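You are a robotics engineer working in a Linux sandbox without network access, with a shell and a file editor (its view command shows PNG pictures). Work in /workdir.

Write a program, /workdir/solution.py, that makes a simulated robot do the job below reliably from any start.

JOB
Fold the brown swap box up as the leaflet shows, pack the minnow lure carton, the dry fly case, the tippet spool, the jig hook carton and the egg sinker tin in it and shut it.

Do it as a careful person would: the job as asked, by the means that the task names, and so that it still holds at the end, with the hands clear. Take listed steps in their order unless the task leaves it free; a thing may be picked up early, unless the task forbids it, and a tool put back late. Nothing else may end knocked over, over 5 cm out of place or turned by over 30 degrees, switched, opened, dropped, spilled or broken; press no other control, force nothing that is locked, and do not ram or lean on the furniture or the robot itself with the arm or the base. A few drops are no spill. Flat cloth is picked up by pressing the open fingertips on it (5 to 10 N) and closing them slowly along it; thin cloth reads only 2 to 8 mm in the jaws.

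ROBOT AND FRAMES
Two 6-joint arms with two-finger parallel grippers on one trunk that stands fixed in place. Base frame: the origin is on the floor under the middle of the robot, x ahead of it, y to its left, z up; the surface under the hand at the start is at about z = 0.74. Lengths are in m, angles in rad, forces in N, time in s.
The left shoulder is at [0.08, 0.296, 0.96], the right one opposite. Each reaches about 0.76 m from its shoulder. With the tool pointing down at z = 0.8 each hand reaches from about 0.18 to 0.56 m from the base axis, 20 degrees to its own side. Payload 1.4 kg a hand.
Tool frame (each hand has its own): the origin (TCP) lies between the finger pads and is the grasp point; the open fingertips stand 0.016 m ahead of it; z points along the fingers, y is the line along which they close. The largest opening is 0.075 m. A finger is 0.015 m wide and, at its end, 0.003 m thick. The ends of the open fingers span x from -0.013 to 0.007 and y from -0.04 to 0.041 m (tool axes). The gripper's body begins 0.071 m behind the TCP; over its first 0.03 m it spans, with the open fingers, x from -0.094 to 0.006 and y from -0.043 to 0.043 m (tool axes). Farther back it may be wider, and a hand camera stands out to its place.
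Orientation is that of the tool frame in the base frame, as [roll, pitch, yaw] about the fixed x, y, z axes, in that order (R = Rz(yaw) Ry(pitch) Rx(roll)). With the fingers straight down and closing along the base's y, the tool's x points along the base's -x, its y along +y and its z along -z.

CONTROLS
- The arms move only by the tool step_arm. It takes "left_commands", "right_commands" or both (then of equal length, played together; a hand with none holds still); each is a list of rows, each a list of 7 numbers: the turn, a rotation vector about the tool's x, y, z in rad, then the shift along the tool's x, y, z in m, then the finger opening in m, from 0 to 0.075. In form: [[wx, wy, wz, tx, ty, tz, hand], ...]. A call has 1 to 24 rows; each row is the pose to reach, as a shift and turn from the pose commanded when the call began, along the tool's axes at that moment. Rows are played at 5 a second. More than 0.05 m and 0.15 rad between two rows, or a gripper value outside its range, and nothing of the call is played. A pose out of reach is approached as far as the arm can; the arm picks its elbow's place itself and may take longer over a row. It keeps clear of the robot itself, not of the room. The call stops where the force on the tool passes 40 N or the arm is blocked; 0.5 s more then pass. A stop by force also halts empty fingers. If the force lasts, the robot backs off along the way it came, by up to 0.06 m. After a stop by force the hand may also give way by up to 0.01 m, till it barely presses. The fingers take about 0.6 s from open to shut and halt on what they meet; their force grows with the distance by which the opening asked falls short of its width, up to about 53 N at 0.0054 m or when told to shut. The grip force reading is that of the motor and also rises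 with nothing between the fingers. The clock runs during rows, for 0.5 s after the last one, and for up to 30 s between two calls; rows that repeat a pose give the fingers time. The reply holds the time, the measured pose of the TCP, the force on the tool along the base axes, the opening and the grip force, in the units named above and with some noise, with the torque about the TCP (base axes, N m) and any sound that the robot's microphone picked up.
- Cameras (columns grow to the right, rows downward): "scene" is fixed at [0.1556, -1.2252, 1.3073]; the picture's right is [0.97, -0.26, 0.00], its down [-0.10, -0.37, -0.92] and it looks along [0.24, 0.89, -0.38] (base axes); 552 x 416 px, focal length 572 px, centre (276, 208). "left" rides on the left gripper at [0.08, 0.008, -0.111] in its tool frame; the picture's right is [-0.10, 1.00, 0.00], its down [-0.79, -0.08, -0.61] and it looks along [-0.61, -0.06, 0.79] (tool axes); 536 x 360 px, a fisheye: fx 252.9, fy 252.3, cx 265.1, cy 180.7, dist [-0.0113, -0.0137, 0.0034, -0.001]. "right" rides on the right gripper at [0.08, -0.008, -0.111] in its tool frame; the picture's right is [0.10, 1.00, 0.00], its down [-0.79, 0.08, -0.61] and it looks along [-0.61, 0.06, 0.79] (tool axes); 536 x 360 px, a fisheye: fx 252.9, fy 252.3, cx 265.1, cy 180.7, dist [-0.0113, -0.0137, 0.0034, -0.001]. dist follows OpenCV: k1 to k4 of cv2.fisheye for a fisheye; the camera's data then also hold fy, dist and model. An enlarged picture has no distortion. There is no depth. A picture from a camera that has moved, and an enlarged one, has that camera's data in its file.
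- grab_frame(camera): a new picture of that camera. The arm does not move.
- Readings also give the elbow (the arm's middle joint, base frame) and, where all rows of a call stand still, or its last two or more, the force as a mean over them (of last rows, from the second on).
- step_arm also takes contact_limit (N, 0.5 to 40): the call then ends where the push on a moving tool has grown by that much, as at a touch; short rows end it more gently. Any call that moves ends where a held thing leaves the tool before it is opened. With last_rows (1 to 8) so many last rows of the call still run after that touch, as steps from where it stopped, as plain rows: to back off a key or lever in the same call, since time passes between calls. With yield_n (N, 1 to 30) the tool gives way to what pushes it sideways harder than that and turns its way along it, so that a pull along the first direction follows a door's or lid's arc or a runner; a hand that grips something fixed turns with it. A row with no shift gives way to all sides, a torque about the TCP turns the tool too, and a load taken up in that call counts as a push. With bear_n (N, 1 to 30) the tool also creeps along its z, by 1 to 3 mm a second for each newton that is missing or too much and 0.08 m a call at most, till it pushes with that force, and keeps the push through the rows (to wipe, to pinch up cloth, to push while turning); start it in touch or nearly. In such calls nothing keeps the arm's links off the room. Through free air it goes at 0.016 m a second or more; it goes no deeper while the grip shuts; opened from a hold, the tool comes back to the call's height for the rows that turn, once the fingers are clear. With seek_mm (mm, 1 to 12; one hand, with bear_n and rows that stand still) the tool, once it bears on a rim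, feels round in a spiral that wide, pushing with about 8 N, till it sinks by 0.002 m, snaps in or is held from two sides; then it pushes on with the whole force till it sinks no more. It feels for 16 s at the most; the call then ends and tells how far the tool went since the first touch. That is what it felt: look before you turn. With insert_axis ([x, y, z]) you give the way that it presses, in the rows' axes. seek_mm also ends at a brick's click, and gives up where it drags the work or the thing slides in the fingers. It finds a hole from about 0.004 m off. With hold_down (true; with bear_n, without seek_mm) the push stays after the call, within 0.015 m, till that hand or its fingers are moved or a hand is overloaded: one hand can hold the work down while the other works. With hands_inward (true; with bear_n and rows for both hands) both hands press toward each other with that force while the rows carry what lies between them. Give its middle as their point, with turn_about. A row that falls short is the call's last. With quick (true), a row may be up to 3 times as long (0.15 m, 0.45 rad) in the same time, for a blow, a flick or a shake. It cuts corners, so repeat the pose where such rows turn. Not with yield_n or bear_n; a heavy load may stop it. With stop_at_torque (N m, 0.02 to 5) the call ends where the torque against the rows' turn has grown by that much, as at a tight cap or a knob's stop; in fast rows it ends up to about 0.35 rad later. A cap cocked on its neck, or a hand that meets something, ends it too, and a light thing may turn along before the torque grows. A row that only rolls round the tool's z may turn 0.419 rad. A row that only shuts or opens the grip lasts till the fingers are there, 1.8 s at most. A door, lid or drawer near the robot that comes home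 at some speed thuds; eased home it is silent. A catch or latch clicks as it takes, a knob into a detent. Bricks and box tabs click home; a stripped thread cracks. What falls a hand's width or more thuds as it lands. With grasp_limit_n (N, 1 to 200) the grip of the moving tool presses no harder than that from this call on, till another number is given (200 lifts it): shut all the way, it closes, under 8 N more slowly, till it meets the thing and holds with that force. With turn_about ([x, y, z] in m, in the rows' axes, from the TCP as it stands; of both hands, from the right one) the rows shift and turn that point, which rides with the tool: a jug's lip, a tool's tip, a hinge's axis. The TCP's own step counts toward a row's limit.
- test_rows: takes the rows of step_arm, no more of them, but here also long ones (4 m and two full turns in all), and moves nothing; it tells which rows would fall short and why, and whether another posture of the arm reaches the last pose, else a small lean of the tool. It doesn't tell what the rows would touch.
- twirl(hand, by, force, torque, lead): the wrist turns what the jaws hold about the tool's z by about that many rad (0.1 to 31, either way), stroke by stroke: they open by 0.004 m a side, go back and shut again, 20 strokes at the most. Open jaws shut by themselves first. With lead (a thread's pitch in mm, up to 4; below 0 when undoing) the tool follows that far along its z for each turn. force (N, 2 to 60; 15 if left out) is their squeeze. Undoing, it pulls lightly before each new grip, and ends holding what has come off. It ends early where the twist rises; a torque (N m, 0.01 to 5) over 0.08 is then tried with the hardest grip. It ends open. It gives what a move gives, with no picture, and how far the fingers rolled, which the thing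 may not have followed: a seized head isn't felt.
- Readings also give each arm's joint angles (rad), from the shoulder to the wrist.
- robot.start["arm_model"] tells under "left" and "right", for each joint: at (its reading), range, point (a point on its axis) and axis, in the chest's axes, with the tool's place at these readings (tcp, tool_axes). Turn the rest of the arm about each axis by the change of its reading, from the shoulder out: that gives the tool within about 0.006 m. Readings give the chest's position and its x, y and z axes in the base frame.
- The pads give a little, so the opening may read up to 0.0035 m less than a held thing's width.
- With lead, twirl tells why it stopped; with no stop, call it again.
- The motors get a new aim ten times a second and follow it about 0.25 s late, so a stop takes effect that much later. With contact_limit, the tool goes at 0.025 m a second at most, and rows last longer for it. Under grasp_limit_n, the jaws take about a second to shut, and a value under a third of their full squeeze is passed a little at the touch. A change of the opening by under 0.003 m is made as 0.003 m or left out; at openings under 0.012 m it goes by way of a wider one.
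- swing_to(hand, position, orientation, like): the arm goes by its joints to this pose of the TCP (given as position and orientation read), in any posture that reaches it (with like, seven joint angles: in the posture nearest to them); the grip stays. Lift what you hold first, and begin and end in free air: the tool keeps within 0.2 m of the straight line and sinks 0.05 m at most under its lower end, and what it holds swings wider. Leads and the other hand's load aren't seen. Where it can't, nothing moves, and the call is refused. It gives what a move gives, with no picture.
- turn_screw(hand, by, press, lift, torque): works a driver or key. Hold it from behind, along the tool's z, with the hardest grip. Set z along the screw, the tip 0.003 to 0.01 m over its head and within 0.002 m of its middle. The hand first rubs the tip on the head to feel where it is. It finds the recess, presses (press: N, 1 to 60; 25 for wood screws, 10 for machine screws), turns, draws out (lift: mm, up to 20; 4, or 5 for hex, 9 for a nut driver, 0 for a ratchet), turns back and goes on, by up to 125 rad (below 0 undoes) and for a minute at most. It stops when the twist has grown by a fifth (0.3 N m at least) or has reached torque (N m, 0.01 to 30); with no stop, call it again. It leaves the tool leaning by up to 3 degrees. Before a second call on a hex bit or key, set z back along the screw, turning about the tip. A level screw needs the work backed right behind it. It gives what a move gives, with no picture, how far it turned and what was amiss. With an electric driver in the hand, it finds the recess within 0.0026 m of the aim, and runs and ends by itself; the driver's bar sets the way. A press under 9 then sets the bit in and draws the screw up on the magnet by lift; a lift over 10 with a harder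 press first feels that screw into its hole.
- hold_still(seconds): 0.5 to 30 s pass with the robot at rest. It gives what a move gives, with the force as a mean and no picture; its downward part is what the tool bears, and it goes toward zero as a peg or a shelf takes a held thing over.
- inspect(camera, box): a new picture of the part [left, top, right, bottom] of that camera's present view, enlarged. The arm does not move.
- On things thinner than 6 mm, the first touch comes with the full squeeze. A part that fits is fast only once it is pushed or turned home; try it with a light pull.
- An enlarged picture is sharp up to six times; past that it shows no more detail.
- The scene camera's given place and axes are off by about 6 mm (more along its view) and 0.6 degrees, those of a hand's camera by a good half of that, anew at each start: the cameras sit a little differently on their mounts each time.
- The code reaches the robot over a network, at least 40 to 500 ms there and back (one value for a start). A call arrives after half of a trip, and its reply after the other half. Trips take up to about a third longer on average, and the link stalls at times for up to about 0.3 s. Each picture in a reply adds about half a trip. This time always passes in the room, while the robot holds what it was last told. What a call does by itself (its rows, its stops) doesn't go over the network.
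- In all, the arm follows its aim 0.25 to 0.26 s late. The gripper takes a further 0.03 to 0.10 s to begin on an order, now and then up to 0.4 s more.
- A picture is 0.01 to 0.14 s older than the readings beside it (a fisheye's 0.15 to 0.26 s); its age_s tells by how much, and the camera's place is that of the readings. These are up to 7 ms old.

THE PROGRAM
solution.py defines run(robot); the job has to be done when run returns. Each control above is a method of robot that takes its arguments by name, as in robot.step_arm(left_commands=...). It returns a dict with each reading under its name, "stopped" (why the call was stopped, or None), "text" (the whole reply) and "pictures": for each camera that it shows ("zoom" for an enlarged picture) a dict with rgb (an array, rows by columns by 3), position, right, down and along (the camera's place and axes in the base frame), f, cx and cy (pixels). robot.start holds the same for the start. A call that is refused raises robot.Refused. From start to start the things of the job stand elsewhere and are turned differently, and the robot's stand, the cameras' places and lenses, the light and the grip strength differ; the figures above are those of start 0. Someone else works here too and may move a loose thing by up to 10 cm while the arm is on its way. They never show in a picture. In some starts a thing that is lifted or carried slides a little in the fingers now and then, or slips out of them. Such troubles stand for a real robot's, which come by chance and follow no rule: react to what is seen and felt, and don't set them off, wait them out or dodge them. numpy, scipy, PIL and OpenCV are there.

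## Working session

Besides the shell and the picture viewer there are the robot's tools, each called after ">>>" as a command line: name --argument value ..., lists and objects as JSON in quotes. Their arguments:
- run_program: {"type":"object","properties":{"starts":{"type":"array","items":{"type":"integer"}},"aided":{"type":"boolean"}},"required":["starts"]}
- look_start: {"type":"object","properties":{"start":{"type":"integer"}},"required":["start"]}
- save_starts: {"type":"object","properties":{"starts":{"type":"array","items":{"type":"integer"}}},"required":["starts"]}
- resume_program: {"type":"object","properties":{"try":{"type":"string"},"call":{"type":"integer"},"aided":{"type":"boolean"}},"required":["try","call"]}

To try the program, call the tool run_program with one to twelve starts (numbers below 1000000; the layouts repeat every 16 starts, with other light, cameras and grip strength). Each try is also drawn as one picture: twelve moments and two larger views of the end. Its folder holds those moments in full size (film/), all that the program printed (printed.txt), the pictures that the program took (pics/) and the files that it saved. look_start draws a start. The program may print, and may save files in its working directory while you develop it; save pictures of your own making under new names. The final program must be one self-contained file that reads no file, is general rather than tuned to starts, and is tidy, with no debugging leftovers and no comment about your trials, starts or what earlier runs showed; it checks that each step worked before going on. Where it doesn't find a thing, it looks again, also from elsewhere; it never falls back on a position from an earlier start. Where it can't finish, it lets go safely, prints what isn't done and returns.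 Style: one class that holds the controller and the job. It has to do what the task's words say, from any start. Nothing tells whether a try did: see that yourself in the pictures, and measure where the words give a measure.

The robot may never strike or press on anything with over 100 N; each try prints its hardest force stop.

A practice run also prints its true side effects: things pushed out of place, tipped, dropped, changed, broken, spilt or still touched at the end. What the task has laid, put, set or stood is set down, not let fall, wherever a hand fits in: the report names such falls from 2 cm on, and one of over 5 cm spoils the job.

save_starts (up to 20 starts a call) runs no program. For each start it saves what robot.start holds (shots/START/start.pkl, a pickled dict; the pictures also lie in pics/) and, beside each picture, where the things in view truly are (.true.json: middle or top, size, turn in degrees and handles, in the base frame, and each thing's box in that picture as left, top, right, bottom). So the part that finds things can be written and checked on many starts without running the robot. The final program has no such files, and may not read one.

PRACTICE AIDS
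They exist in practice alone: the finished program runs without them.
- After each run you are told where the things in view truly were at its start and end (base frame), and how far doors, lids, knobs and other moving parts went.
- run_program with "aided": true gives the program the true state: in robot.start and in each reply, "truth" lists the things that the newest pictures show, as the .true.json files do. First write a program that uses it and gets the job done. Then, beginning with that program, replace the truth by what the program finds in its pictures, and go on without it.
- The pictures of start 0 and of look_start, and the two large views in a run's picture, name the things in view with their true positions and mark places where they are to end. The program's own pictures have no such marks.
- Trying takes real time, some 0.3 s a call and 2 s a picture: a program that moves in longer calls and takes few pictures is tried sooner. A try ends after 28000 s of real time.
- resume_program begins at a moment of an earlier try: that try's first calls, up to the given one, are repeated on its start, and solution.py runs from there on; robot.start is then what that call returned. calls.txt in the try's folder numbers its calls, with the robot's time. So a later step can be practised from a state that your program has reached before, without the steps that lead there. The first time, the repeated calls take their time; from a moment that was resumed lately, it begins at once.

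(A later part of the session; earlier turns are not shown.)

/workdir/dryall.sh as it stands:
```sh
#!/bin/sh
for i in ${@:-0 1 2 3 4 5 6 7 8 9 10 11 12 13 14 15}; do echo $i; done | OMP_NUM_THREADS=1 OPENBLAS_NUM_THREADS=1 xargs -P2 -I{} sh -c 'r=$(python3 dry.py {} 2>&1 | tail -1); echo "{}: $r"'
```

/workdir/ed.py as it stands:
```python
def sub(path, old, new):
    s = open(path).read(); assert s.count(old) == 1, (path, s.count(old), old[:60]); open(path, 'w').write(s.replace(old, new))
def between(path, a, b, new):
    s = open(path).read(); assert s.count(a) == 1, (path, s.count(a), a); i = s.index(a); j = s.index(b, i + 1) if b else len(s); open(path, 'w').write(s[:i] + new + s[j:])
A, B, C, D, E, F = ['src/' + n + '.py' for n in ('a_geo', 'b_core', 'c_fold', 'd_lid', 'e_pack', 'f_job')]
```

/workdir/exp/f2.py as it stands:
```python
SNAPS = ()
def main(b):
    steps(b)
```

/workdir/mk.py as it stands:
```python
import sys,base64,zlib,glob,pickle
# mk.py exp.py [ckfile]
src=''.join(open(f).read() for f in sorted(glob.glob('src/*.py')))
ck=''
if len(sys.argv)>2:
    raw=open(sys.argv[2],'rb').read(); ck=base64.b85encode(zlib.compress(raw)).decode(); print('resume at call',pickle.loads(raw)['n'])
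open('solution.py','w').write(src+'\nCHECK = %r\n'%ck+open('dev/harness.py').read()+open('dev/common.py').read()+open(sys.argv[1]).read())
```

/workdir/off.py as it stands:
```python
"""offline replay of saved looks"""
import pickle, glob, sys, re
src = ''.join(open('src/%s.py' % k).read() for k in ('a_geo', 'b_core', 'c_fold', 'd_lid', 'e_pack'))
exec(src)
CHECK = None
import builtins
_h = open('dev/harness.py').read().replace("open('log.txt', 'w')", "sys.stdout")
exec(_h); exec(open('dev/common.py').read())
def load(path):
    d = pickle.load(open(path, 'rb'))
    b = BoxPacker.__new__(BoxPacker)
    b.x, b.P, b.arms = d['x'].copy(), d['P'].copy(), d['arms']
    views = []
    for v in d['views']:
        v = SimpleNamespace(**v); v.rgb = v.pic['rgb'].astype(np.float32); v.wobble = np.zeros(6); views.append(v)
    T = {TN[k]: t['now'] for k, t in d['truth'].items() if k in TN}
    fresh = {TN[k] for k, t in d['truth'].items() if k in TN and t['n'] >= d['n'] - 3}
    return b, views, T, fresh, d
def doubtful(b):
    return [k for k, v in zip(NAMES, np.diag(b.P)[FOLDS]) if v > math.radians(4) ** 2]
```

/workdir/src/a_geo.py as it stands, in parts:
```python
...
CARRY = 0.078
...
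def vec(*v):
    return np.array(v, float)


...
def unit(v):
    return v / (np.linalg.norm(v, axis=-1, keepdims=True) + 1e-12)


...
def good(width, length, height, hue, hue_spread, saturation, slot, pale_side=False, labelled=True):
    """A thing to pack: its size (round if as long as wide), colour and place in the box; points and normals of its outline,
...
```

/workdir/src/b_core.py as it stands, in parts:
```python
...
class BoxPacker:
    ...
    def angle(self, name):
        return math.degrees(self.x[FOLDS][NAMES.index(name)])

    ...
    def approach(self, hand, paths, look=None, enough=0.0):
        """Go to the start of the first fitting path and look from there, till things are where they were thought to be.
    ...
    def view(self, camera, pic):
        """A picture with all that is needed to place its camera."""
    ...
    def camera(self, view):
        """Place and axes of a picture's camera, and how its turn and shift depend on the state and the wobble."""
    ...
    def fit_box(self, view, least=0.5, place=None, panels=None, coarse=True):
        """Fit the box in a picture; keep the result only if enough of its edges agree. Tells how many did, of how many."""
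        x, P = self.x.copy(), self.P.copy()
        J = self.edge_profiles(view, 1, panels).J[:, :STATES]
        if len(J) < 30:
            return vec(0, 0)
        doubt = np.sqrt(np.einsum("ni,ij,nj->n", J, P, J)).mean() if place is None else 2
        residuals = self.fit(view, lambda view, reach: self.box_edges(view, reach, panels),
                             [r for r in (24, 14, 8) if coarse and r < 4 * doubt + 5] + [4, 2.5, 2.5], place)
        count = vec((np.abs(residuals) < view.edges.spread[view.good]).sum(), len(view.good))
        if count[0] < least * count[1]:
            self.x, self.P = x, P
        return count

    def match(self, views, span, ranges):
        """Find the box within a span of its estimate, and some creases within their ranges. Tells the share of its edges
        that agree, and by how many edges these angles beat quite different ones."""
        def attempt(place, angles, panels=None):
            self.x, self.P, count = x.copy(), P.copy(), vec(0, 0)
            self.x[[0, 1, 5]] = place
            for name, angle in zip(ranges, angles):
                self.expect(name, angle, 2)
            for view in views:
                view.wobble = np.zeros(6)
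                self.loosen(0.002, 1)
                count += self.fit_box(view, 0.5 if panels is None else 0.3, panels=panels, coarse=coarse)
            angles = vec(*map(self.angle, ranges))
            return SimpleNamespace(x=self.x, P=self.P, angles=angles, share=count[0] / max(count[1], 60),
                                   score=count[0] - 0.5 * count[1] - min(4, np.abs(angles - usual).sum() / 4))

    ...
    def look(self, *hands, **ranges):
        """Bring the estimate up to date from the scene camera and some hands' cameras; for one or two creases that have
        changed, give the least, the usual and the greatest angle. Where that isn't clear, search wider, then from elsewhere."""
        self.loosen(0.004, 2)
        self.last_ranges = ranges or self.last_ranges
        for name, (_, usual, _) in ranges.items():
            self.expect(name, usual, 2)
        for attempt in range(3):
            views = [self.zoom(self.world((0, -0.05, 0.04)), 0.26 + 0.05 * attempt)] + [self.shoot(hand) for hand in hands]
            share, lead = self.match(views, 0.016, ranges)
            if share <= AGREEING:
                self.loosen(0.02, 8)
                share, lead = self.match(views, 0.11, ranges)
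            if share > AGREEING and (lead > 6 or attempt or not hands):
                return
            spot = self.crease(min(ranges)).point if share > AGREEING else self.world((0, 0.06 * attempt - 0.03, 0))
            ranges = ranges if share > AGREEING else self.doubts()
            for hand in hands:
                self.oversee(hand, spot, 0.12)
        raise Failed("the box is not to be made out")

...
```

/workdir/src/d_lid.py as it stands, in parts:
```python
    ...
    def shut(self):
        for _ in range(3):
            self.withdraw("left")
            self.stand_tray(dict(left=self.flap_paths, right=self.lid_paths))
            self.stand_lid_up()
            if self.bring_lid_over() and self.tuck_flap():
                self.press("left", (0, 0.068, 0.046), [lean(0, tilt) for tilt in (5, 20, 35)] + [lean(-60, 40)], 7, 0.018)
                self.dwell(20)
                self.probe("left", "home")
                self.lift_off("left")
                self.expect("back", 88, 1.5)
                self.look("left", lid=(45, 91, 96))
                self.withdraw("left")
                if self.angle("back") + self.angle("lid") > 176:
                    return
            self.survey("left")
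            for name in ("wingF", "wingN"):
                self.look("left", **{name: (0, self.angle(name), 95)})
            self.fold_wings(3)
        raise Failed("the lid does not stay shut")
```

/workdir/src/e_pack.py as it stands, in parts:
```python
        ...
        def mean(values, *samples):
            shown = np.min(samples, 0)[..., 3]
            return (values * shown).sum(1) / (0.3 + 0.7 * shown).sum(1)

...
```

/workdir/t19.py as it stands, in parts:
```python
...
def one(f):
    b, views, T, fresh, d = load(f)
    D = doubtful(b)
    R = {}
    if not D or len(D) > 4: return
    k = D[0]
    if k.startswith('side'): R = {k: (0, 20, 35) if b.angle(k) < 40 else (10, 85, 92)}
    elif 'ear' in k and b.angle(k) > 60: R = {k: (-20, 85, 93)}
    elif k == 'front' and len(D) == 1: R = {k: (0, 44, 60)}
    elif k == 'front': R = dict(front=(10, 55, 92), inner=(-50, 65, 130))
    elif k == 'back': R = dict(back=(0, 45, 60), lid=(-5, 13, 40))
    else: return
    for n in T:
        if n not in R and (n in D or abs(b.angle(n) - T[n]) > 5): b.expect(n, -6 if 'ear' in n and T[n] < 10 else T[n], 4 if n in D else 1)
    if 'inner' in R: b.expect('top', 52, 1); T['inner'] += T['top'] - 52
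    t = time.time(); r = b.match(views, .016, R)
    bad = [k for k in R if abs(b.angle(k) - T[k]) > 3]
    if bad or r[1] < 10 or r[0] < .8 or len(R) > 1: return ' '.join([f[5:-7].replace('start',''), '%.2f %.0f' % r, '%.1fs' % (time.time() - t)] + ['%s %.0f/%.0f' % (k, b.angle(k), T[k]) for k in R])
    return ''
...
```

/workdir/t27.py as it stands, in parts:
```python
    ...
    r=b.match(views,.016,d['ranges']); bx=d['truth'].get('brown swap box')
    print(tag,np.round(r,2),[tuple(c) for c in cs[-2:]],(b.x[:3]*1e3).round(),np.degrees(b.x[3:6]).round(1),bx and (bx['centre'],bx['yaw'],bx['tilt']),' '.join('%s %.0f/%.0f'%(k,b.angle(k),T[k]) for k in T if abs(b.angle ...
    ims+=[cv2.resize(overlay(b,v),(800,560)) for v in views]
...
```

```bash
cd /workdir && sed -i 's/self.fold_wings(3)/self.fold_wings(5)/' src/d_lid.py && cat > t52.py <<'EOF'
from off import *
import time
from multiprocessing import Pool
def one(f):
    b, views, T, fresh, d = load(f)
    R = d['ranges']
    if not R or not all(k in fresh for k in R): return
    b.home = d['home']
    s, lead = b.match(views, d['span'], R)
    return f[5:-7].replace('start', ''), s, lead, {k: (b.angle(k), T[k]) for k in R}
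cv2.setNumThreads(1)
with Pool(2) as p: out = [o for o in p.map(one, sorted(glob.glob('runs/%s*/m_*_16.pkl' % sys.argv[2])), 8) if o is not None]
pickle.dump(out, open('/tmp/%s.pkl' % sys.argv[1], 'wb'))
print(len(out), 'mean share %.3f' % np.mean([o[1] for o in out]), 'low share', sum(o[1] < .65 for o in out), 'low lead', sum(o[2] <= 6 for o in out))
for f, s, lead, A in out:
    if max(abs(a - t) for a, t in A.values()) > 6: print(f, '%.2f %.0f' % (s, lead), *['%s %.0f/%.0f' % (k, *v) for k, v in A.items()])
EOF
export OMP_NUM_THREADS=1 OPENBLAS_NUM_THREADS=1; time python3 t52.py old '06[23]'
```

```text
521 mean share 0.890 low share 21 low lead 33
062_48/m_0660 0.94 inf lid 73/73 flap 58/65
062_49/m_0908 0.71 13 back 45/38 lid 11/20
062_51/m_0702 0.94 0 lid 73/72 flap 58/65
062_52/m_0226 0.86 17 bearN 96/89
062_52/m_0627 0.74 61 back 27/35 lid 29/19
062_52/m_0645 0.90 inf lid 74/73 flap 59/66
062_54/m_0884 0.71 4 lid 69/68 flap 57/66
062_54/m_0929 0.68 24 lid 74/73 flap 60/70
062_54/m_0975 0.64 44 lid 74/73 flap 64/71
062_54/m_1185 0.57 26 back 87/73 lid 84/60
062_54/m_1189 0.24 1 back 87/70 lid 84/60
062_54/m_1193 0.19 22 back 87/70 lid 84/60
062_56/m_0821 0.89 9 lid 74/73 flap 73/66
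062_57/m_0249 0.88 2 sideN 47/83
062_58/m_0385 0.80 inf fearF 82/90
062_61/m_0249 0.95 6 bearF 83/89
062_61/m_0344 0.79 25 front 42/30
062_62/m_0473 0.70 2 front 89/90 inner 120/104
062_62/m_0477 0.77 6 front 89/90 inner 120/104
062_62/m_0946 0.93 0 lid 73/73 flap 56/64
062_62/m_0950 0.86 15 lid 73/73 flap 56/64
063_54/m_0289 0.86 1 fearN 88/94
063_54/m_0509 0.74 0 wingN 44/88
063_54/m_0744 0.93 11 lid 74/73 flap 55/67
063_57/m_0815 0.92 inf lid 73/72 flap 59/66
063_59/m_0716 0.80 inf lid 73/72 flap 59/66
063_63/m_0549 0.92 6 wingN 59/29
063_63/m_0552 0.90 2 wingN 52/29
063_63/m_0573 0.93 3 wingN 52/28
063_63/m_0576 0.90 6 wingN 52/28
063_63/m_0829 0.36 6 back 87/71 lid 84/32
063_63/m_0879 0.82 8 wingN 74/84
063_63/m_0902 0.85 4 wingN 74/81
063_65/m_0474 0.92 32 front 54/44
063_65/m_0931 0.83 2 back 32/40 lid 29/20
063_66/m_0735 0.81 41 lid 46/44 flap 78/66
063_66/m_0749 0.34 6 back 87/90 lid 84/39
063_66/m_0793 0.79 12 wingN 86/74
063_66/m_0884 0.79 4 wingN 73/84
063_69/m_0730 0.81 9 back 47/39 lid 9/20
063_69/m_0751 0.95 3 lid 74/73 flap 58/65
063_69/m_0755 0.89 105 lid 74/73 flap 59/65
063_70/m_0287 0.84 9 fearN 88/95
063_70/m_0521 0.82 68 flap 60/66
063_70/m_0735 0.94 16 lid 74/73 flap 53/66
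063_71/m_0555 0.80 0 wingN 63/88
063_71/m_0754 0.82 16 back 44/37 lid 13/22
063_73/m_1021 0.93 35 lid 72/72 flap 56/65
063_78/m_0265 0.89 6 bearN -3/86
063_78/m_0277 0.92 13 bearN -1/92
063_78/m_0289 0.92 11 bearN -1/95
063_78/m_0301 0.91 13 bearN 0/97
063_78/m_0313 0.90 6 bearN 0/101
063_78/m_0326 0.90 8 bearN -3/101
063_78/m_0347 0.92 15 bearN 0/101
063_78/m_0359 0.93 12 bearN -1/101
063_78/m_0371 0.94 15 bearN -1/101
063_78/m_0383 0.93 14 bearN 0/101
real	7m25.774s
user	14m39.483s
sys	0m1.798s
```

```bash
cd /workdir && cp src/b_core.py /tmp/b_core_before.py && cat > /tmp/e.py <<'EOF'
from ed import *
sub(B, '''Tells how many did, of how many."""
        x, P = self.x.copy(), self.P.copy()
''', '''Tells how many did, of how many.
        In the picture's merit, edges that it shows in one place count as one."""
        x, P, view.merit = self.x.copy(), self.P.copy(), 0.0
''')
between(B, '''        count = vec((np.abs(residuals) < view.edges.spread[view.good]).sum(), len(view.good))''', '''    def match(self''',
'''        agree, rays = view.good.copy(), view.edges.points - self.camera(view)[0]
        agree[view.good] = np.abs(residuals) < view.edges.spread[view.good]
        crowds = cKDTree(unit(rays)).query_ball_point(unit(rays), 0.003 / np.linalg.norm(rays, axis=1), return_length=True)
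        view.merit = ((agree - 0.5) / crowds).sum()
        if agree.sum() < least * len(agree):
            self.x, self.P = x, P
        return vec(agree.sum(), len(agree))

''')
sub(B, "score=count[0] - 0.5 * count[1] - min(4,", "score=sum(view.merit for view in views) - min(4,")
EOF
PYTHONPATH=. python3 /tmp/e.py; export OMP_NUM_THREADS=1 OPENBLAS_NUM_THREADS=1; time python3 t52.py new '063_start7[18]'
```

```text
51 mean share 0.903 low share 1 low lead 11
063_71/m_0754 0.82 11 back 44/37 lid 13/22
063_78/m_0289 0.92 1 bearN -1/95
063_78/m_0301 0.91 0 bearN 0/97
063_78/m_0326 0.90 1 bearN -3/101
063_78/m_0347 0.92 1 bearN 0/101
063_78/m_0371 0.94 1 bearN -1/101
real	0m24.457s
user	0m45.257s
sys	0m0.164s
```

```bash
cd /workdir && cat t20.py; cat > t53.py <<'EOF'
from off import *
ims = []
for f in sys.argv[1:]:
  for mode in (0, 1):
    b, views, T, fresh, d = load(f); b.home = d['home']
    R = d['ranges'] if mode == 0 else {k: (T[k] - 4, T[k], T[k] + 4) for k in d['ranges']}
    r = b.match(views, d['span'], R)
    out = []
    for v in views:
        c = b.fit_box(v, coarse=False); out.append((c, round(v.merit, 1)))
        if v.camera != 'scene':
            im = cv2.resize(v.pic['rgb'][..., ::-1].copy(), None, fx=2, fy=2)
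            for (u, w), g in zip(v.edges.uv, v.good): cv2.circle(im, (int(2 * u), int(2 * w)), 1, (0, 255, 0) if g else (0, 0, 255), -1)
            ims.append(im)
    print(f, mode, r, {k: round(b.angle(k)) for k in R}, out)
cv2.imwrite('v/a.jpg', np.vstack([np.hstack(ims[i:i + 2]) for i in range(0, len(ims), 2)]))
EOF
python3 t53.py runs/063_start78/m_0326_16.pkl runs/063_start78/m_0301_16.pkl
```

```text
from off import *
ims = []
for tag in sys.argv[2:]:
    b, views, T, fresh, d = load(glob.glob('runs/%s_start%s/m_%s_16.pkl' % tuple(tag.split('/')))[0])
    if sys.argv[1] == 'true':
        for k in T: b.expect(k, T[k], .3)
    r = b.match(views, .016)
    row = [cv2.resize(overlay(b, v), (800, 560)) for v in views[:2]]
    cv2.putText(row[0], tag + ' %.2f' % r, (5, 20), 0, .7, (0, 255, 255), 2)
    ims.append(np.hstack(row + [np.zeros_like(row[0])] * (2 - len(row))))
cv2.imwrite('v/a.jpg', np.vstack(ims))
runs/063_start78/m_0326_16.pkl 0 (np.float64(0.8982785602503912), np.float64(0.7776223539387388)) {'bearN': -3} [(array([285., 291.]), np.float64(119.7)), (array([290., 346.]), np.float64(100.2))]
runs/063_start78/m_0326_16.pkl 1 (np.float64(0.8945783132530121), np.float64(inf)) {'bearN': 104} [(array([300., 317.]), np.float64(121.9)), (array([296., 346.]), np.float64(107.7))]
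runs/063_start78/m_0301_16.pkl 0 (np.float64(0.9112426035502958), np.float64(0.38795148949805025)) {'bearN': 0} [(array([219., 233.]), np.float64(86.8)), (array([243., 273.]), np.float64(74.6))]
runs/063_start78/m_0301_16.pkl 1 (np.float64(0.883399209486166), np.float64(inf)) {'bearN': 97} [(array([220., 233.]), np.float64(87.3)), (array([226., 273.]), np.float64(70.2))]
```

View /workdir/v/a.jpg

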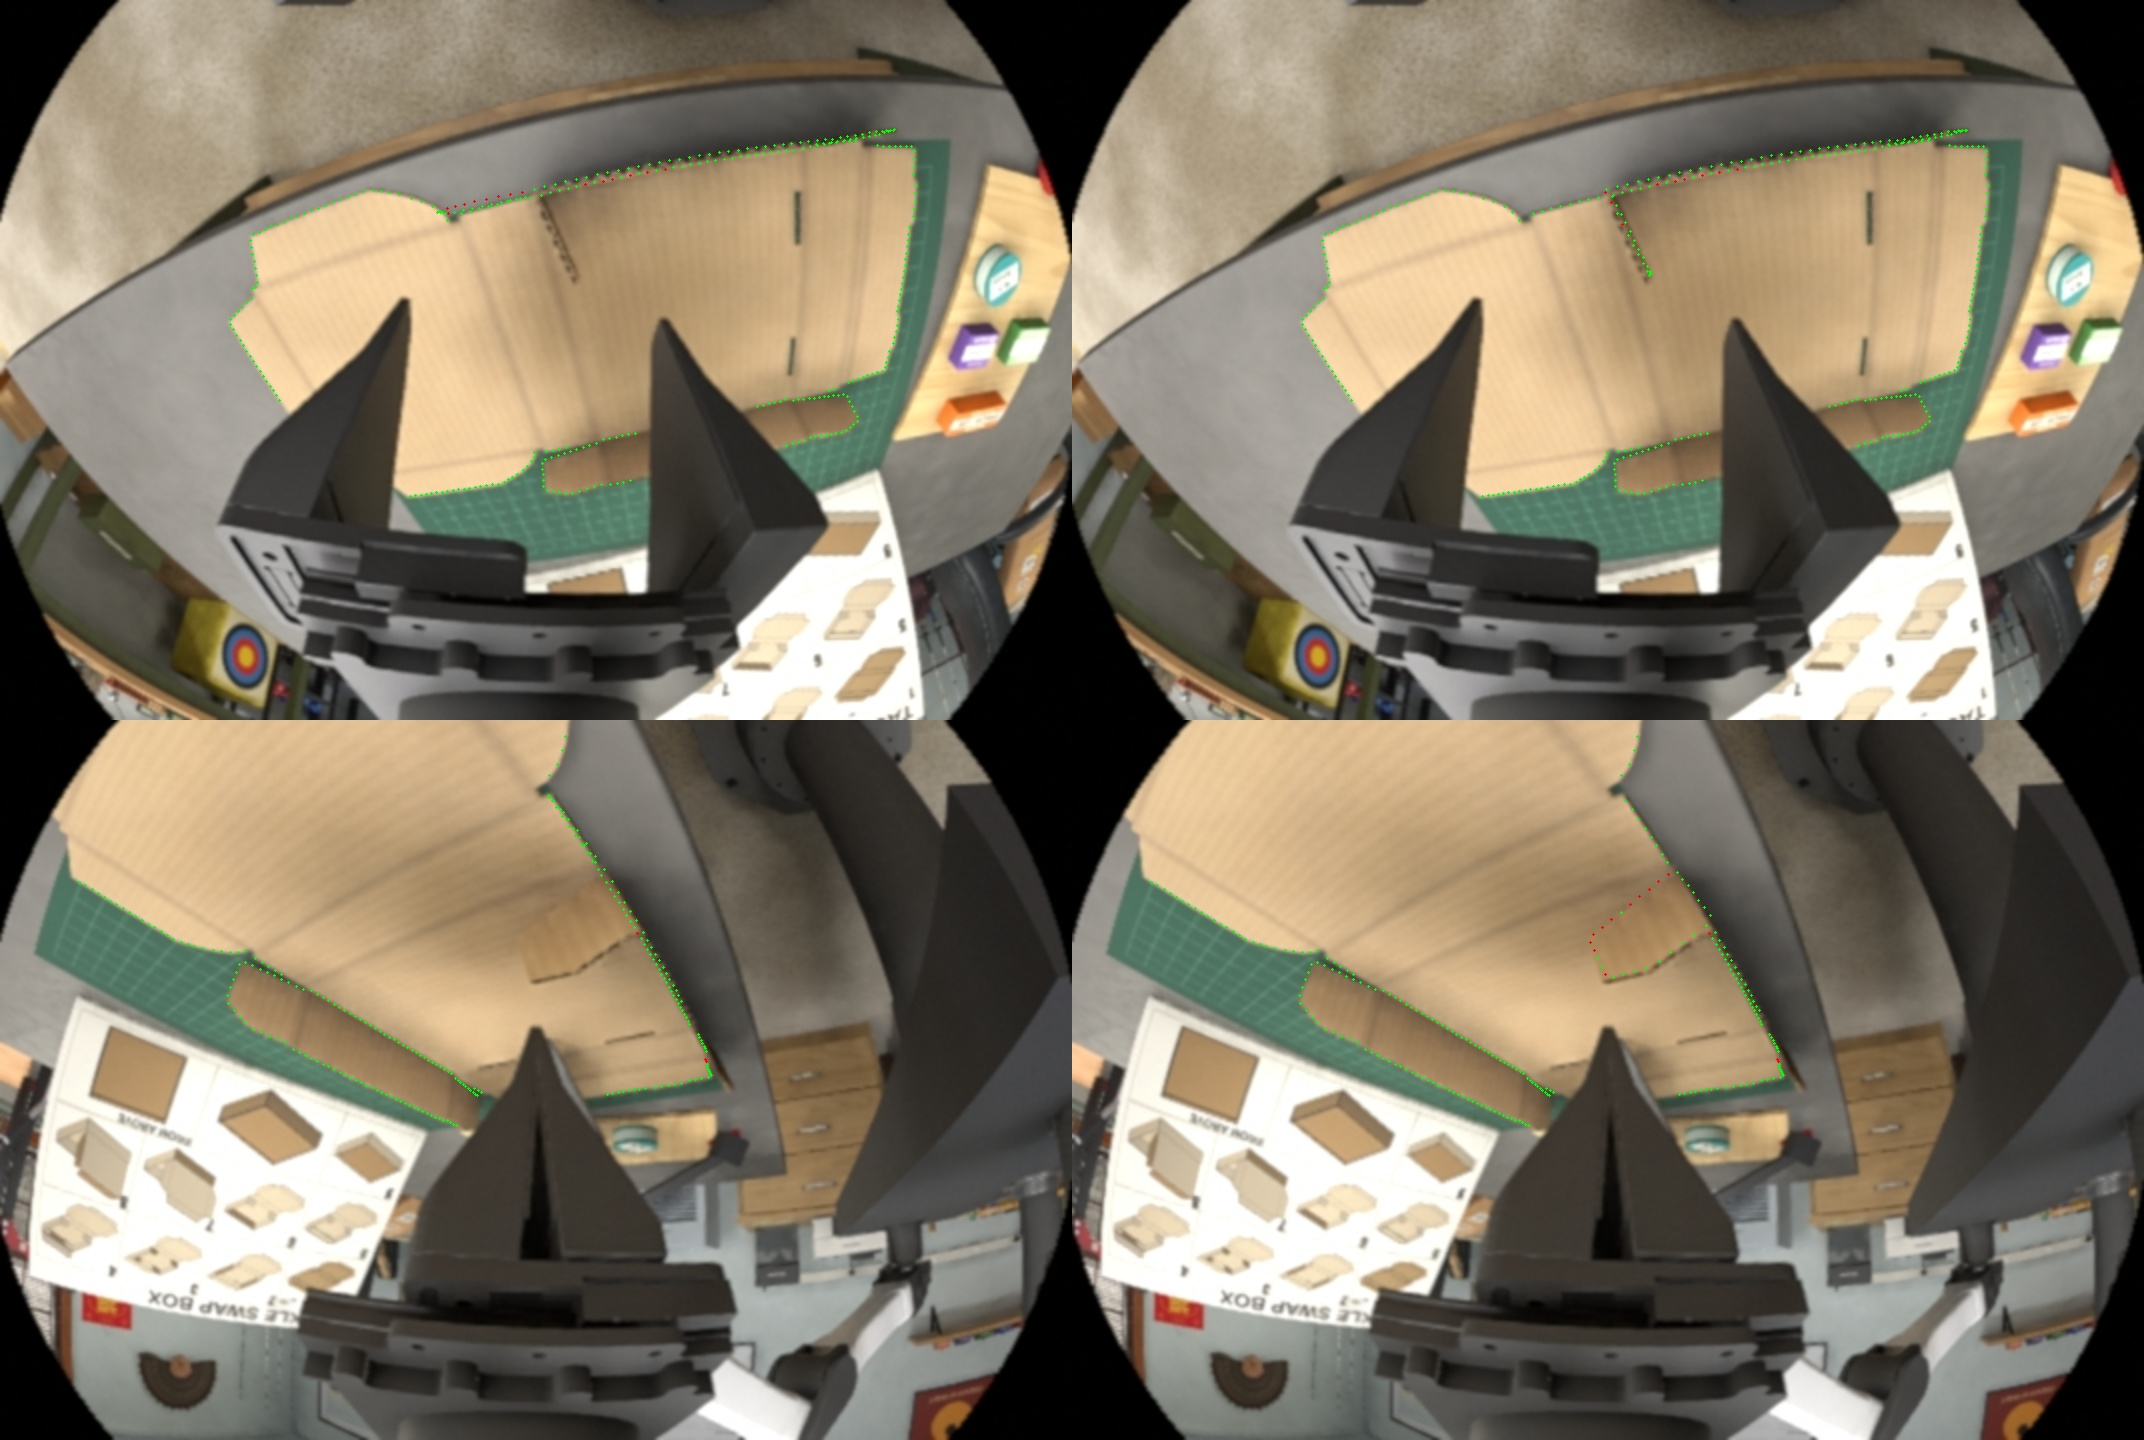

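```bash
cd /workdir && export OMP_NUM_THREADS=1 OPENBLAS_NUM_THREADS=1; python3 t52.py new '06[23]' > /tmp/new.txt; head -1 /tmp/new.txt; cat > /tmp/c.py <<'EOF'
import pickle, numpy as np
a, b = (pickle.load(open('/tmp/%s.pkl' % k, 'rb')) for k in ('old', 'new'))
err = lambda o: max(abs(x - t) for x, t in o[3].values())
print('err>6', sum(err(o) > 6 for o in a), sum(err(o) > 6 for o in b), 'err>3', sum(err(o) > 3 for o in a), sum(err(o) > 3 for o in b), [sum(o[2] <= t for o in b) for t in (2, 3, 4, 5, 6)])
for o, n in zip(a, b):
    if abs(err(o) - err(n)) > 4 or err(n) > 12: print(o[0], *['%.2f %.0f ' % k[1:3] + ' '.join('%s %.0f/%.0f' % (c, *v) for c, v in k[3].items()) + ' |' for k in (o, n)])
EOF
python3 /tmp/c.py
```

```text
521 mean share 0.889 low share 21 low lead 39
err>6 58 51 err>3 119 116 [np.int64(19), np.int64(23), np.int64(29), np.int64(34), np.int64(39)]
062_48/m_0640 0.75 3 back 38/39 lid 21/21 | 0.74 5 back 32/39 lid 29/21 |
062_54/m_0859 0.71 12 back 34/38 lid 26/20 | 0.70 7 back 37/38 lid 21/20 |
062_54/m_0929 0.68 24 lid 74/73 flap 60/70 | 0.67 29 lid 74/73 flap 69/70 |
062_54/m_0975 0.64 44 lid 74/73 flap 64/71 | 0.64 100 lid 74/73 flap 69/71 |
062_54/m_1185 0.57 26 back 87/73 lid 84/60 | 0.57 2 back 87/73 lid 84/60 |
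062_54/m_1189 0.24 1 back 87/70 lid 84/60 | 0.25 23 back 87/70 lid 84/60 |
062_54/m_1193 0.19 22 back 87/70 lid 84/60 | 0.19 19 back 87/70 lid 84/60 |
062_56/m_0795 0.82 0 back 38/37 lid 19/21 | 0.80 7 back 44/37 lid 11/21 |
062_57/m_0249 0.88 2 sideN 47/83 | 0.96 14 sideN 82/83 |
062_57/m_0308 0.90 26 bearF 92/90 | 0.89 24 bearF 98/90 |
062_62/m_0473 0.70 2 front 89/90 inner 120/104 | 0.70 8 front 89/90 inner 120/104 |
062_62/m_0477 0.77 6 front 89/90 inner 120/104 | 0.77 1 front 89/90 inner 120/104 |
062_62/m_0921 0.83 4 back 40/38 lid 21/23 | 0.87 13 back 33/38 lid 31/23 |
063_54/m_0509 0.74 0 wingN 44/88 | 0.73 10 wingN 85/88 |
063_54/m_0744 0.93 11 lid 74/73 flap 55/67 | 0.93 11 lid 74/73 flap 55/67 |
063_63/m_0549 0.92 6 wingN 59/29 | 0.92 1 wingN 59/29 |
063_63/m_0552 0.90 2 wingN 52/29 | 0.90 1 wingN 52/29 |
063_63/m_0573 0.93 3 wingN 52/28 | 0.93 3 wingN 52/28 |
063_63/m_0576 0.90 6 wingN 52/28 | 0.90 8 wingN 52/28 |
063_63/m_0596 0.89 19 wingN 84/84 | 0.89 9 wingN 89/84 |
063_63/m_0789 0.77 1 back 40/39 lid 20/21 | 0.74 0 back 45/39 lid 11/21 |
063_63/m_0793 0.79 13 back 41/39 lid 19/21 | 0.82 8 back 35/39 lid 27/21 |
063_63/m_0829 0.36 6 back 87/71 lid 84/32 | 0.36 17 back 87/71 lid 84/32 |
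063_63/m_0906 0.78 7 wingN 81/81 | 0.77 7 wingN 75/81 |
063_66/m_0735 0.81 41 lid 46/44 flap 78/66 | 0.81 10 lid 46/44 flap 78/66 |
063_66/m_0749 0.34 6 back 87/90 lid 84/39 | 0.33 4 back 87/90 lid 84/39 |
063_66/m_0884 0.79 4 wingN 73/84 | 0.80 inf wingN 79/84 |
063_70/m_0735 0.94 16 lid 74/73 flap 53/66 | 0.94 6 lid 74/73 flap 53/66 |
063_71/m_0555 0.80 0 wingN 63/88 | 0.80 0 wingN 89/88 |
063_78/m_0265 0.89 6 bearN -3/86 | 0.88 5 bearN 89/86 |
063_78/m_0277 0.92 13 bearN -1/92 | 0.89 1 bearN 90/92 |
063_78/m_0289 0.92 11 bearN -1/95 | 0.92 1 bearN -1/95 |
063_78/m_0301 0.91 13 bearN 0/97 | 0.91 0 bearN 0/97 |
063_78/m_0313 0.90 6 bearN 0/101 | 0.88 2 bearN 98/101 |
063_78/m_0326 0.90 8 bearN -3/101 | 0.90 1 bearN -3/101 |
063_78/m_0347 0.92 15 bearN 0/101 | 0.92 1 bearN 0/101 |
063_78/m_0359 0.93 12 bearN -1/101 | 0.90 1 bearN 97/101 |
063_78/m_0371 0.94 15 bearN -1/101 | 0.94 1 bearN -1/101 |
063_78/m_0383 0.93 14 bearN 0/101 | 0.89 1 bearN 97/101 |
```

```bash
cd /workdir && cat > /tmp/e.py <<'EOF'
from ed import *
sub(B, "- min(4, np.abs(angles - usual).sum() / 4))", "- len(ranges) * min(4, np.abs(angles - usual).sum() / 4))")
sub(B, "(lead > 6 or attempt", "(lead > 5 or attempt")
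sub('t52.py', "    b.home =", "    if len(sys.argv) > 3 and len(R) != int(sys.argv[3]): return\n    b.home =")
EOF
PYTHONPATH=. python3 /tmp/e.py; export OMP_NUM_THREADS=1 OPENBLAS_NUM_THREADS=1; python3 t52.py new2 '06[23]' 2 > /tmp/new.txt; head -1 /tmp/new.txt; python3 - <<'EOF'
import pickle, numpy as np
for k in ('old', 'new', 'new2'):
    a = [o for o in pickle.load(open('/tmp/%s.pkl' % k, 'rb')) if len(o[3]) == 2 and o[1] > .6]
    for key in ('back', 'flap', 'inner'):
        e = np.array([max(abs(x - t) for x, t in o[3].values()) for o in a if key in o[3]])
        print(k, key, len(e), (e > 3).sum(), (e > 6).sum(), e.mean().round(2))
EOF
```

```text
139 mean share 0.799 low share 20 low lead 17
old back 90 18 5 2.46
old flap 36 24 17 5.29
old inner 2 2 2 16.56
new back 90 20 10 2.73
new flap 36 22 15 4.9
new inner 2 2 2 16.56
new2 back 90 18 9 2.59
new2 flap 36 22 14 4.71
new2 inner 2 2 2 16.56
```

```bash
cd /workdir
python3 mk.py exp/f2.py && sh dryall.sh | grep -v "dry ok"; grep -h '!!' /tmp/dry*/log.txt | cut -c1-200 | head
```

```text
(no output)
```

>>> run_program --starts '[60,63,73,74,77,79,81,82,86,87,88,94]' --aided true

```text
start 60: the program ran to its end; ended at 1530 s after 758 calls; force stops 0; side effects: none; picture: runs/064_start60/film.png
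truly, at the start (base frame, m): brown swap box middle [0.5, -0.24, 0.741], turned -180.0 degrees; minnow lure carton middle [0.605, 0.08, 0.76], turned -90.0 degrees; brown swap box inside top [0.5, -0.242, 0.743], turned -180.0 degrees; dry fly case middle [0.52, 0.12, 0.757], turned -90.0 degrees; tippet spool middle [0.418, 0.174, 0.757], turned -19.0 degrees; jig hook carton middle [0.52, 0.028, 0.757], turned -90.0 degrees; egg sinker tin middle [0.435, 0.091, 0.758], turned -160.0 degrees; brown swap box right front ear middle [0.377, -0.135, 0.741], turned to -0.0 degrees (shut 90.0, open 0.0); brown swap box right side middle [0.377, -0.24, 0.741], turned to 0.0 degrees (shut 90.0, open 0.0); brown swap box front wall middle [0.5, -0.137, 0.741], turned to -0.0 degrees (shut 90.0, open 0.0); brown swap box wall top middle [0.5, -0.112, 0.741], turned to -0.0 degrees (shut 90.0, open 0.0); brown swap box right back ear middle [0.377, -0.343, 0.741], turned to 0.0 degrees (shut 90.0, open 0.0); brown swap box inner wall middle [0.5, -0.088, 0.741], turned to 0.0 degrees (shut 90.0, open 0.0); brown swap box back wall middle [0.5, -0.344, 0.741], turned to -0.0 degrees (shut 90.0, open 0.0); swap goods board middle [0.5, 0.08, 0.744], turned -90.0 degrees; brown swap box right lid wing middle [0.387, -0.444, 0.741], turned to 0.0 degrees (shut 90.0, open 0.0)
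truly, at the end (base frame, m): brown swap box middle [0.387, -0.174, 0.741], turned 172.0 degrees; brown swap box inside top [0.387, -0.176, 0.743], turned 172.0 degrees; brown swap box back wall middle [0.375, -0.256, 0.763], turned to 87.0 degrees (shut 90.0, open 0.0); brown swap box right back ear middle [0.299, -0.24, 0.763], turned to 89.3 degrees (shut 90.0, open 0.0); brown swap box lid middle [0.386, -0.181, 0.785], turned to 92.7 degrees (shut 90.0, open 0.0); brown swap box right lid wing middle [0.29, -0.164, 0.768], turned to 88.2 degrees (shut 90.0, open 0.0); brown swap box right side middle [0.286, -0.159, 0.763], turned to 89.1 degrees (shut 90.0, open 0.0); brown swap box left side middle [0.488, -0.189, 0.763], turned to 89.1 degrees (shut 90.0, open 0.0); brown swap box wall top middle [0.398, -0.096, 0.785], turned to 81.4 degrees (shut 90.0, open 0.0); brown swap box lid flap middle [0.397, -0.104, 0.768], turned to 86.7 degrees (shut 90.0, open 0.0); brown swap box inner wall middle [0.398, -0.1, 0.764], turned to 97.5 degrees (shut 90.0, open 0.0); brown swap box right front ear middle [0.324, -0.085, 0.763], turned to 89.5 degrees (shut 90.0, open 0.0); brown swap box front wall middle [0.399, -0.093, 0.763], turned to 89.4 degrees (shut 90.0, open 0.0)
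truly, parts that move: brown swap box right front ear turns from 90 (shut) to 0 (open) degrees: -0 at the start, -20.4 to 155.1 on the way, 89.5 at the end; brown swap box right side turns from 90 (shut) to 0 (open) degrees: 0 at the start, 0 to 143.2 on the way, 89.1 at the end; brown swap box front wall turns from 90 (shut) to 0 (open) degrees: -0 at the start, -0.8 to 90.9 on the way, 89.4 at the end; brown swap box wall top turns from 90 (shut) to 0 (open) degrees: -0 at the start, -0 to 97.3 on the way, 81.4 at the end; brown swap box right back ear turns from 90 (shut) to 0 (open) degrees: 0 at the start, -20.3 to 150 on the way, 89.3 at the end; brown swap box inner wall turns from 90 (shut) to 0 (open) degrees: 0 at the start, 0 to 106.8 on the way, 97.5 at the end; brown swap box back wall turns from 90 (shut) to 0 (open) degrees: -0 at the start, -0 to 90.6 on the way, 87 at the end; brown swap box right lid wing turns from 90 (shut) to 0 (open) degrees: 0 at the start, -0.4 to 147.8 on the way, 88.2 at the end

start 63: the program ran to its end; ended at 1406 s after 727 calls; force stops 1, the hardest at 40 N; side effects: none; picture: runs/064_start63/film.png
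truly, at the start (base frame, m): brown swap box middle [0.4, -0.09, 0.741], turned -180.0 degrees; minnow lure carton middle [0.505, 0.23, 0.76], turned -90.0 degrees; brown swap box inside top [0.4, -0.092, 0.743], turned -180.0 degrees; dry fly case middle [0.42, 0.27, 0.757], turned -90.0 degrees; tippet spool middle [0.49, 0.136, 0.757], turned 102.0 degrees; jig hook carton middle [0.42, 0.178, 0.757], turned -90.0 degrees; egg sinker tin middle [0.339, 0.27, 0.758], turned 23.0 degrees; brown swap box right front ear middle [0.277, 0.015, 0.741], turned to -0.0 degrees (shut 90.0, open 0.0); brown swap box right side middle [0.277, -0.09, 0.741], turned to 0.0 degrees (shut 90.0, open 0.0); brown swap box front wall middle [0.4, 0.013, 0.741], turned to -0.0 degrees (shut 90.0, open 0.0); brown swap box wall top middle [0.4, 0.038, 0.741], turned to -0.0 degrees (shut 90.0, open 0.0); brown swap box right back ear middle [0.277, -0.193, 0.741], turned to 0.0 degrees (shut 90.0, open 0.0); brown swap box inner wall middle [0.4, 0.062, 0.741], turned to 0.0 degrees (shut 90.0, open 0.0); brown swap box back wall middle [0.4, -0.194, 0.741], turned to -0.0 degrees (shut 90.0, open 0.0); swap goods board middle [0.4, 0.23, 0.744], turned -90.0 degrees; brown swap box left front ear middle [0.523, 0.015, 0.741], turned to -0.0 degrees (shut 90.0, open 0.0)
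truly, at the end (base frame, m): brown swap box middle [0.415, -0.096, 0.741], turned -179.0 degrees; brown swap box inside top [0.415, -0.097, 0.743], turned -179.0 degrees; swap goods board middle [0.4, 0.23, 0.744], turned -90.0 degrees; brown swap box right back ear middle [0.34, -0.176, 0.763], turned to 89.3 degrees (shut 90.0, open 0.0); brown swap box back wall middle [0.417, -0.178, 0.763], turned to 87.0 degrees (shut 90.0, open 0.0); brown swap box right lid wing middle [0.317, -0.102, 0.768], turned to 87.6 degrees (shut 90.0, open 0.0); brown swap box lid middle [0.415, -0.103, 0.785], turned to 92.7 degrees (shut 90.0, open 0.0); brown swap box right side middle [0.314, -0.098, 0.763], turned to 90.2 degrees (shut 90.0, open 0.0)
truly, parts that move: brown swap box right front ear turns from 90 (shut) to 0 (open) degrees: -0 at the start, -10.6 to 155.7 on the way, 89.6 at the end; brown swap box right side turns from 90 (shut) to 0 (open) degrees: 0 at the start, 0 to 139.4 on the way, 90.2 at the end; brown swap box front wall turns from 90 (shut) to 0 (open) degrees: -0 at the start, -0 to 90.9 on the way, 89.4 at the end; brown swap box wall top turns from 90 (shut) to 0 (open) degrees: -0 at the start, -0 to 97.5 on the way, 82.7 at the end; brown swap box right back ear turns from 90 (shut) to 0 (open) degrees: 0 at the start, -10.5 to 147.3 on the way, 89.3 at the end; brown swap box inner wall turns from 90 (shut) to 0 (open) degrees: 0 at the start, 0 to 109 on the way, 96.2 at the end; brown swap box back wall turns from 90 (shut) to 0 (open) degrees: -0 at the start, -0 to 90.6 on the way, 87 at the end; brown swap box left front ear turns from 90 (shut) to 0 (open) degrees: -0 at the start, -26.6 to 151.6 on the way, 89.5 at the end

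start 73: the program ran to its end; ended at 1902 s after 889 calls; force stops 0; side effects: none; picture: runs/064_start73/film.png
truly, at the start (base frame, m): brown swap box middle [0.35, -0.24, 0.741], turned -180.0 degrees; minnow lure carton middle [0.462, 0.062, 0.76], turned -98.0 degrees; brown swap box inside top [0.35, -0.242, 0.743], turned -180.0 degrees; dry fly case middle [0.383, 0.114, 0.757], turned -98.0 degrees; tippet spool middle [0.227, 0.169, 0.756], turned 90.0 degrees; jig hook carton middle [0.371, 0.023, 0.757], turned -98.0 degrees; egg sinker tin middle [0.216, 0.003, 0.758], turned 136.0 degrees; brown swap box front wall middle [0.35, -0.137, 0.741], turned to -0.0 degrees (shut 90.0, open 0.0); brown swap box wall top middle [0.35, -0.112, 0.741], turned to -0.0 degrees (shut 90.0, open 0.0); brown swap box inner wall middle [0.35, -0.088, 0.741], turned to 0.0 degrees (shut 90.0, open 0.0); brown swap box right side middle [0.227, -0.24, 0.741], turned to 0.0 degrees (shut 90.0, open 0.0); brown swap box right front ear middle [0.227, -0.135, 0.741], turned to -0.0 degrees (shut 90.0, open 0.0); brown swap box left side middle [0.473, -0.24, 0.741], turned to 0.0 degrees (shut 90.0, open 0.0); brown swap box back wall middle [0.35, -0.344, 0.741], turned to -0.0 degrees (shut 90.0, open 0.0); brown swap box left front ear middle [0.473, -0.135, 0.741], turned to -0.0 degrees (shut 90.0, open 0.0); brown swap box right back ear middle [0.227, -0.343, 0.741], turned to 0.0 degrees (shut 90.0, open 0.0)
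truly, at the end (base frame, m): brown swap box middle [0.398, -0.208, 0.741], turned 164.0 degrees; brown swap box inside top [0.398, -0.209, 0.743], turned 164.0 degrees; brown swap box back wall middle [0.375, -0.287, 0.763], turned to 87.0 degrees (shut 90.0, open 0.0); brown swap box right back ear middle [0.302, -0.261, 0.763], turned to 89.4 degrees (shut 90.0, open 0.0); brown swap box lid middle [0.396, -0.215, 0.785], turned to 92.8 degrees (shut 90.0, open 0.0); brown swap box right lid wing middle [0.303, -0.185, 0.768], turned to 88.1 degrees (shut 90.0, open 0.0); brown swap box right side middle [0.3, -0.179, 0.763], turned to 89.1 degrees (shut 90.0, open 0.0); brown swap box left lid wing middle [0.491, -0.239, 0.768], turned to 87.3 degrees (shut 90.0, open 0.0); brown swap box left side middle [0.496, -0.236, 0.763], turned to 89.1 degrees (shut 90.0, open 0.0); brown swap box wall top middle [0.42, -0.132, 0.785], turned to 82.8 degrees (shut 90.0, open 0.0); brown swap box lid flap middle [0.418, -0.14, 0.768], turned to 86.6 degrees (shut 90.0, open 0.0); brown swap box inner wall middle [0.419, -0.136, 0.764], turned to 96.2 degrees (shut 90.0, open 0.0); brown swap box right front ear middle [0.348, -0.112, 0.763], turned to 89.5 degrees (shut 90.0, open 0.0); brown swap box front wall middle [0.421, -0.129, 0.763], turned to 89.4 degrees (shut 90.0, open 0.0); swap goods board middle [0.358, 0.077, 0.744], turned -98.0 degrees; brown swap box left front ear middle [0.492, -0.153, 0.763], turned to 89.5 degrees (shut 90.0, open 0.0)
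truly, parts that move: brown swap box front wall turns from 90 (shut) to 0 (open) degrees: -0 at the start, -0.3 to 91 on the way, 89.4 at the end; brown swap box wall top turns from 90 (shut) to 0 (open) degrees: -0 at the start, -0 to 96.9 on the way, 82.8 at the end; brown swap box inner wall turns from 90 (shut) to 0 (open) degrees: 0 at the start, 0 to 107.7 on the way, 96.2 at the end; brown swap box right side turns from 90 (shut) to 0 (open) degrees: 0 at the start, 0 to 138.4 on the way, 89.1 at the end; brown swap box right front ear turns from 90 (shut) to 0 (open) degrees: -0 at the start, -8.3 to 153.4 on the way, 89.5 at the end; brown swap box left side turns from 90 (shut) to 0 (open) degrees: 0 at the start, 0 to 142.2 on the way, 89.1 at the end; brown swap box back wall turns from 90 (shut) to 0 (open) degrees: -0 at the start, -0.6 to 90.7 on the way, 87 at the end; brown swap box left front ear turns from 90 (shut) to 0 (open) degrees: -0 at the start, -17.4 to 153.6 on the way, 89.5 at the end

start 74: the program ran to its end; ended at 1537 s after 869 calls; force stops 0; side effects: none; picture: runs/064_start74/film.png
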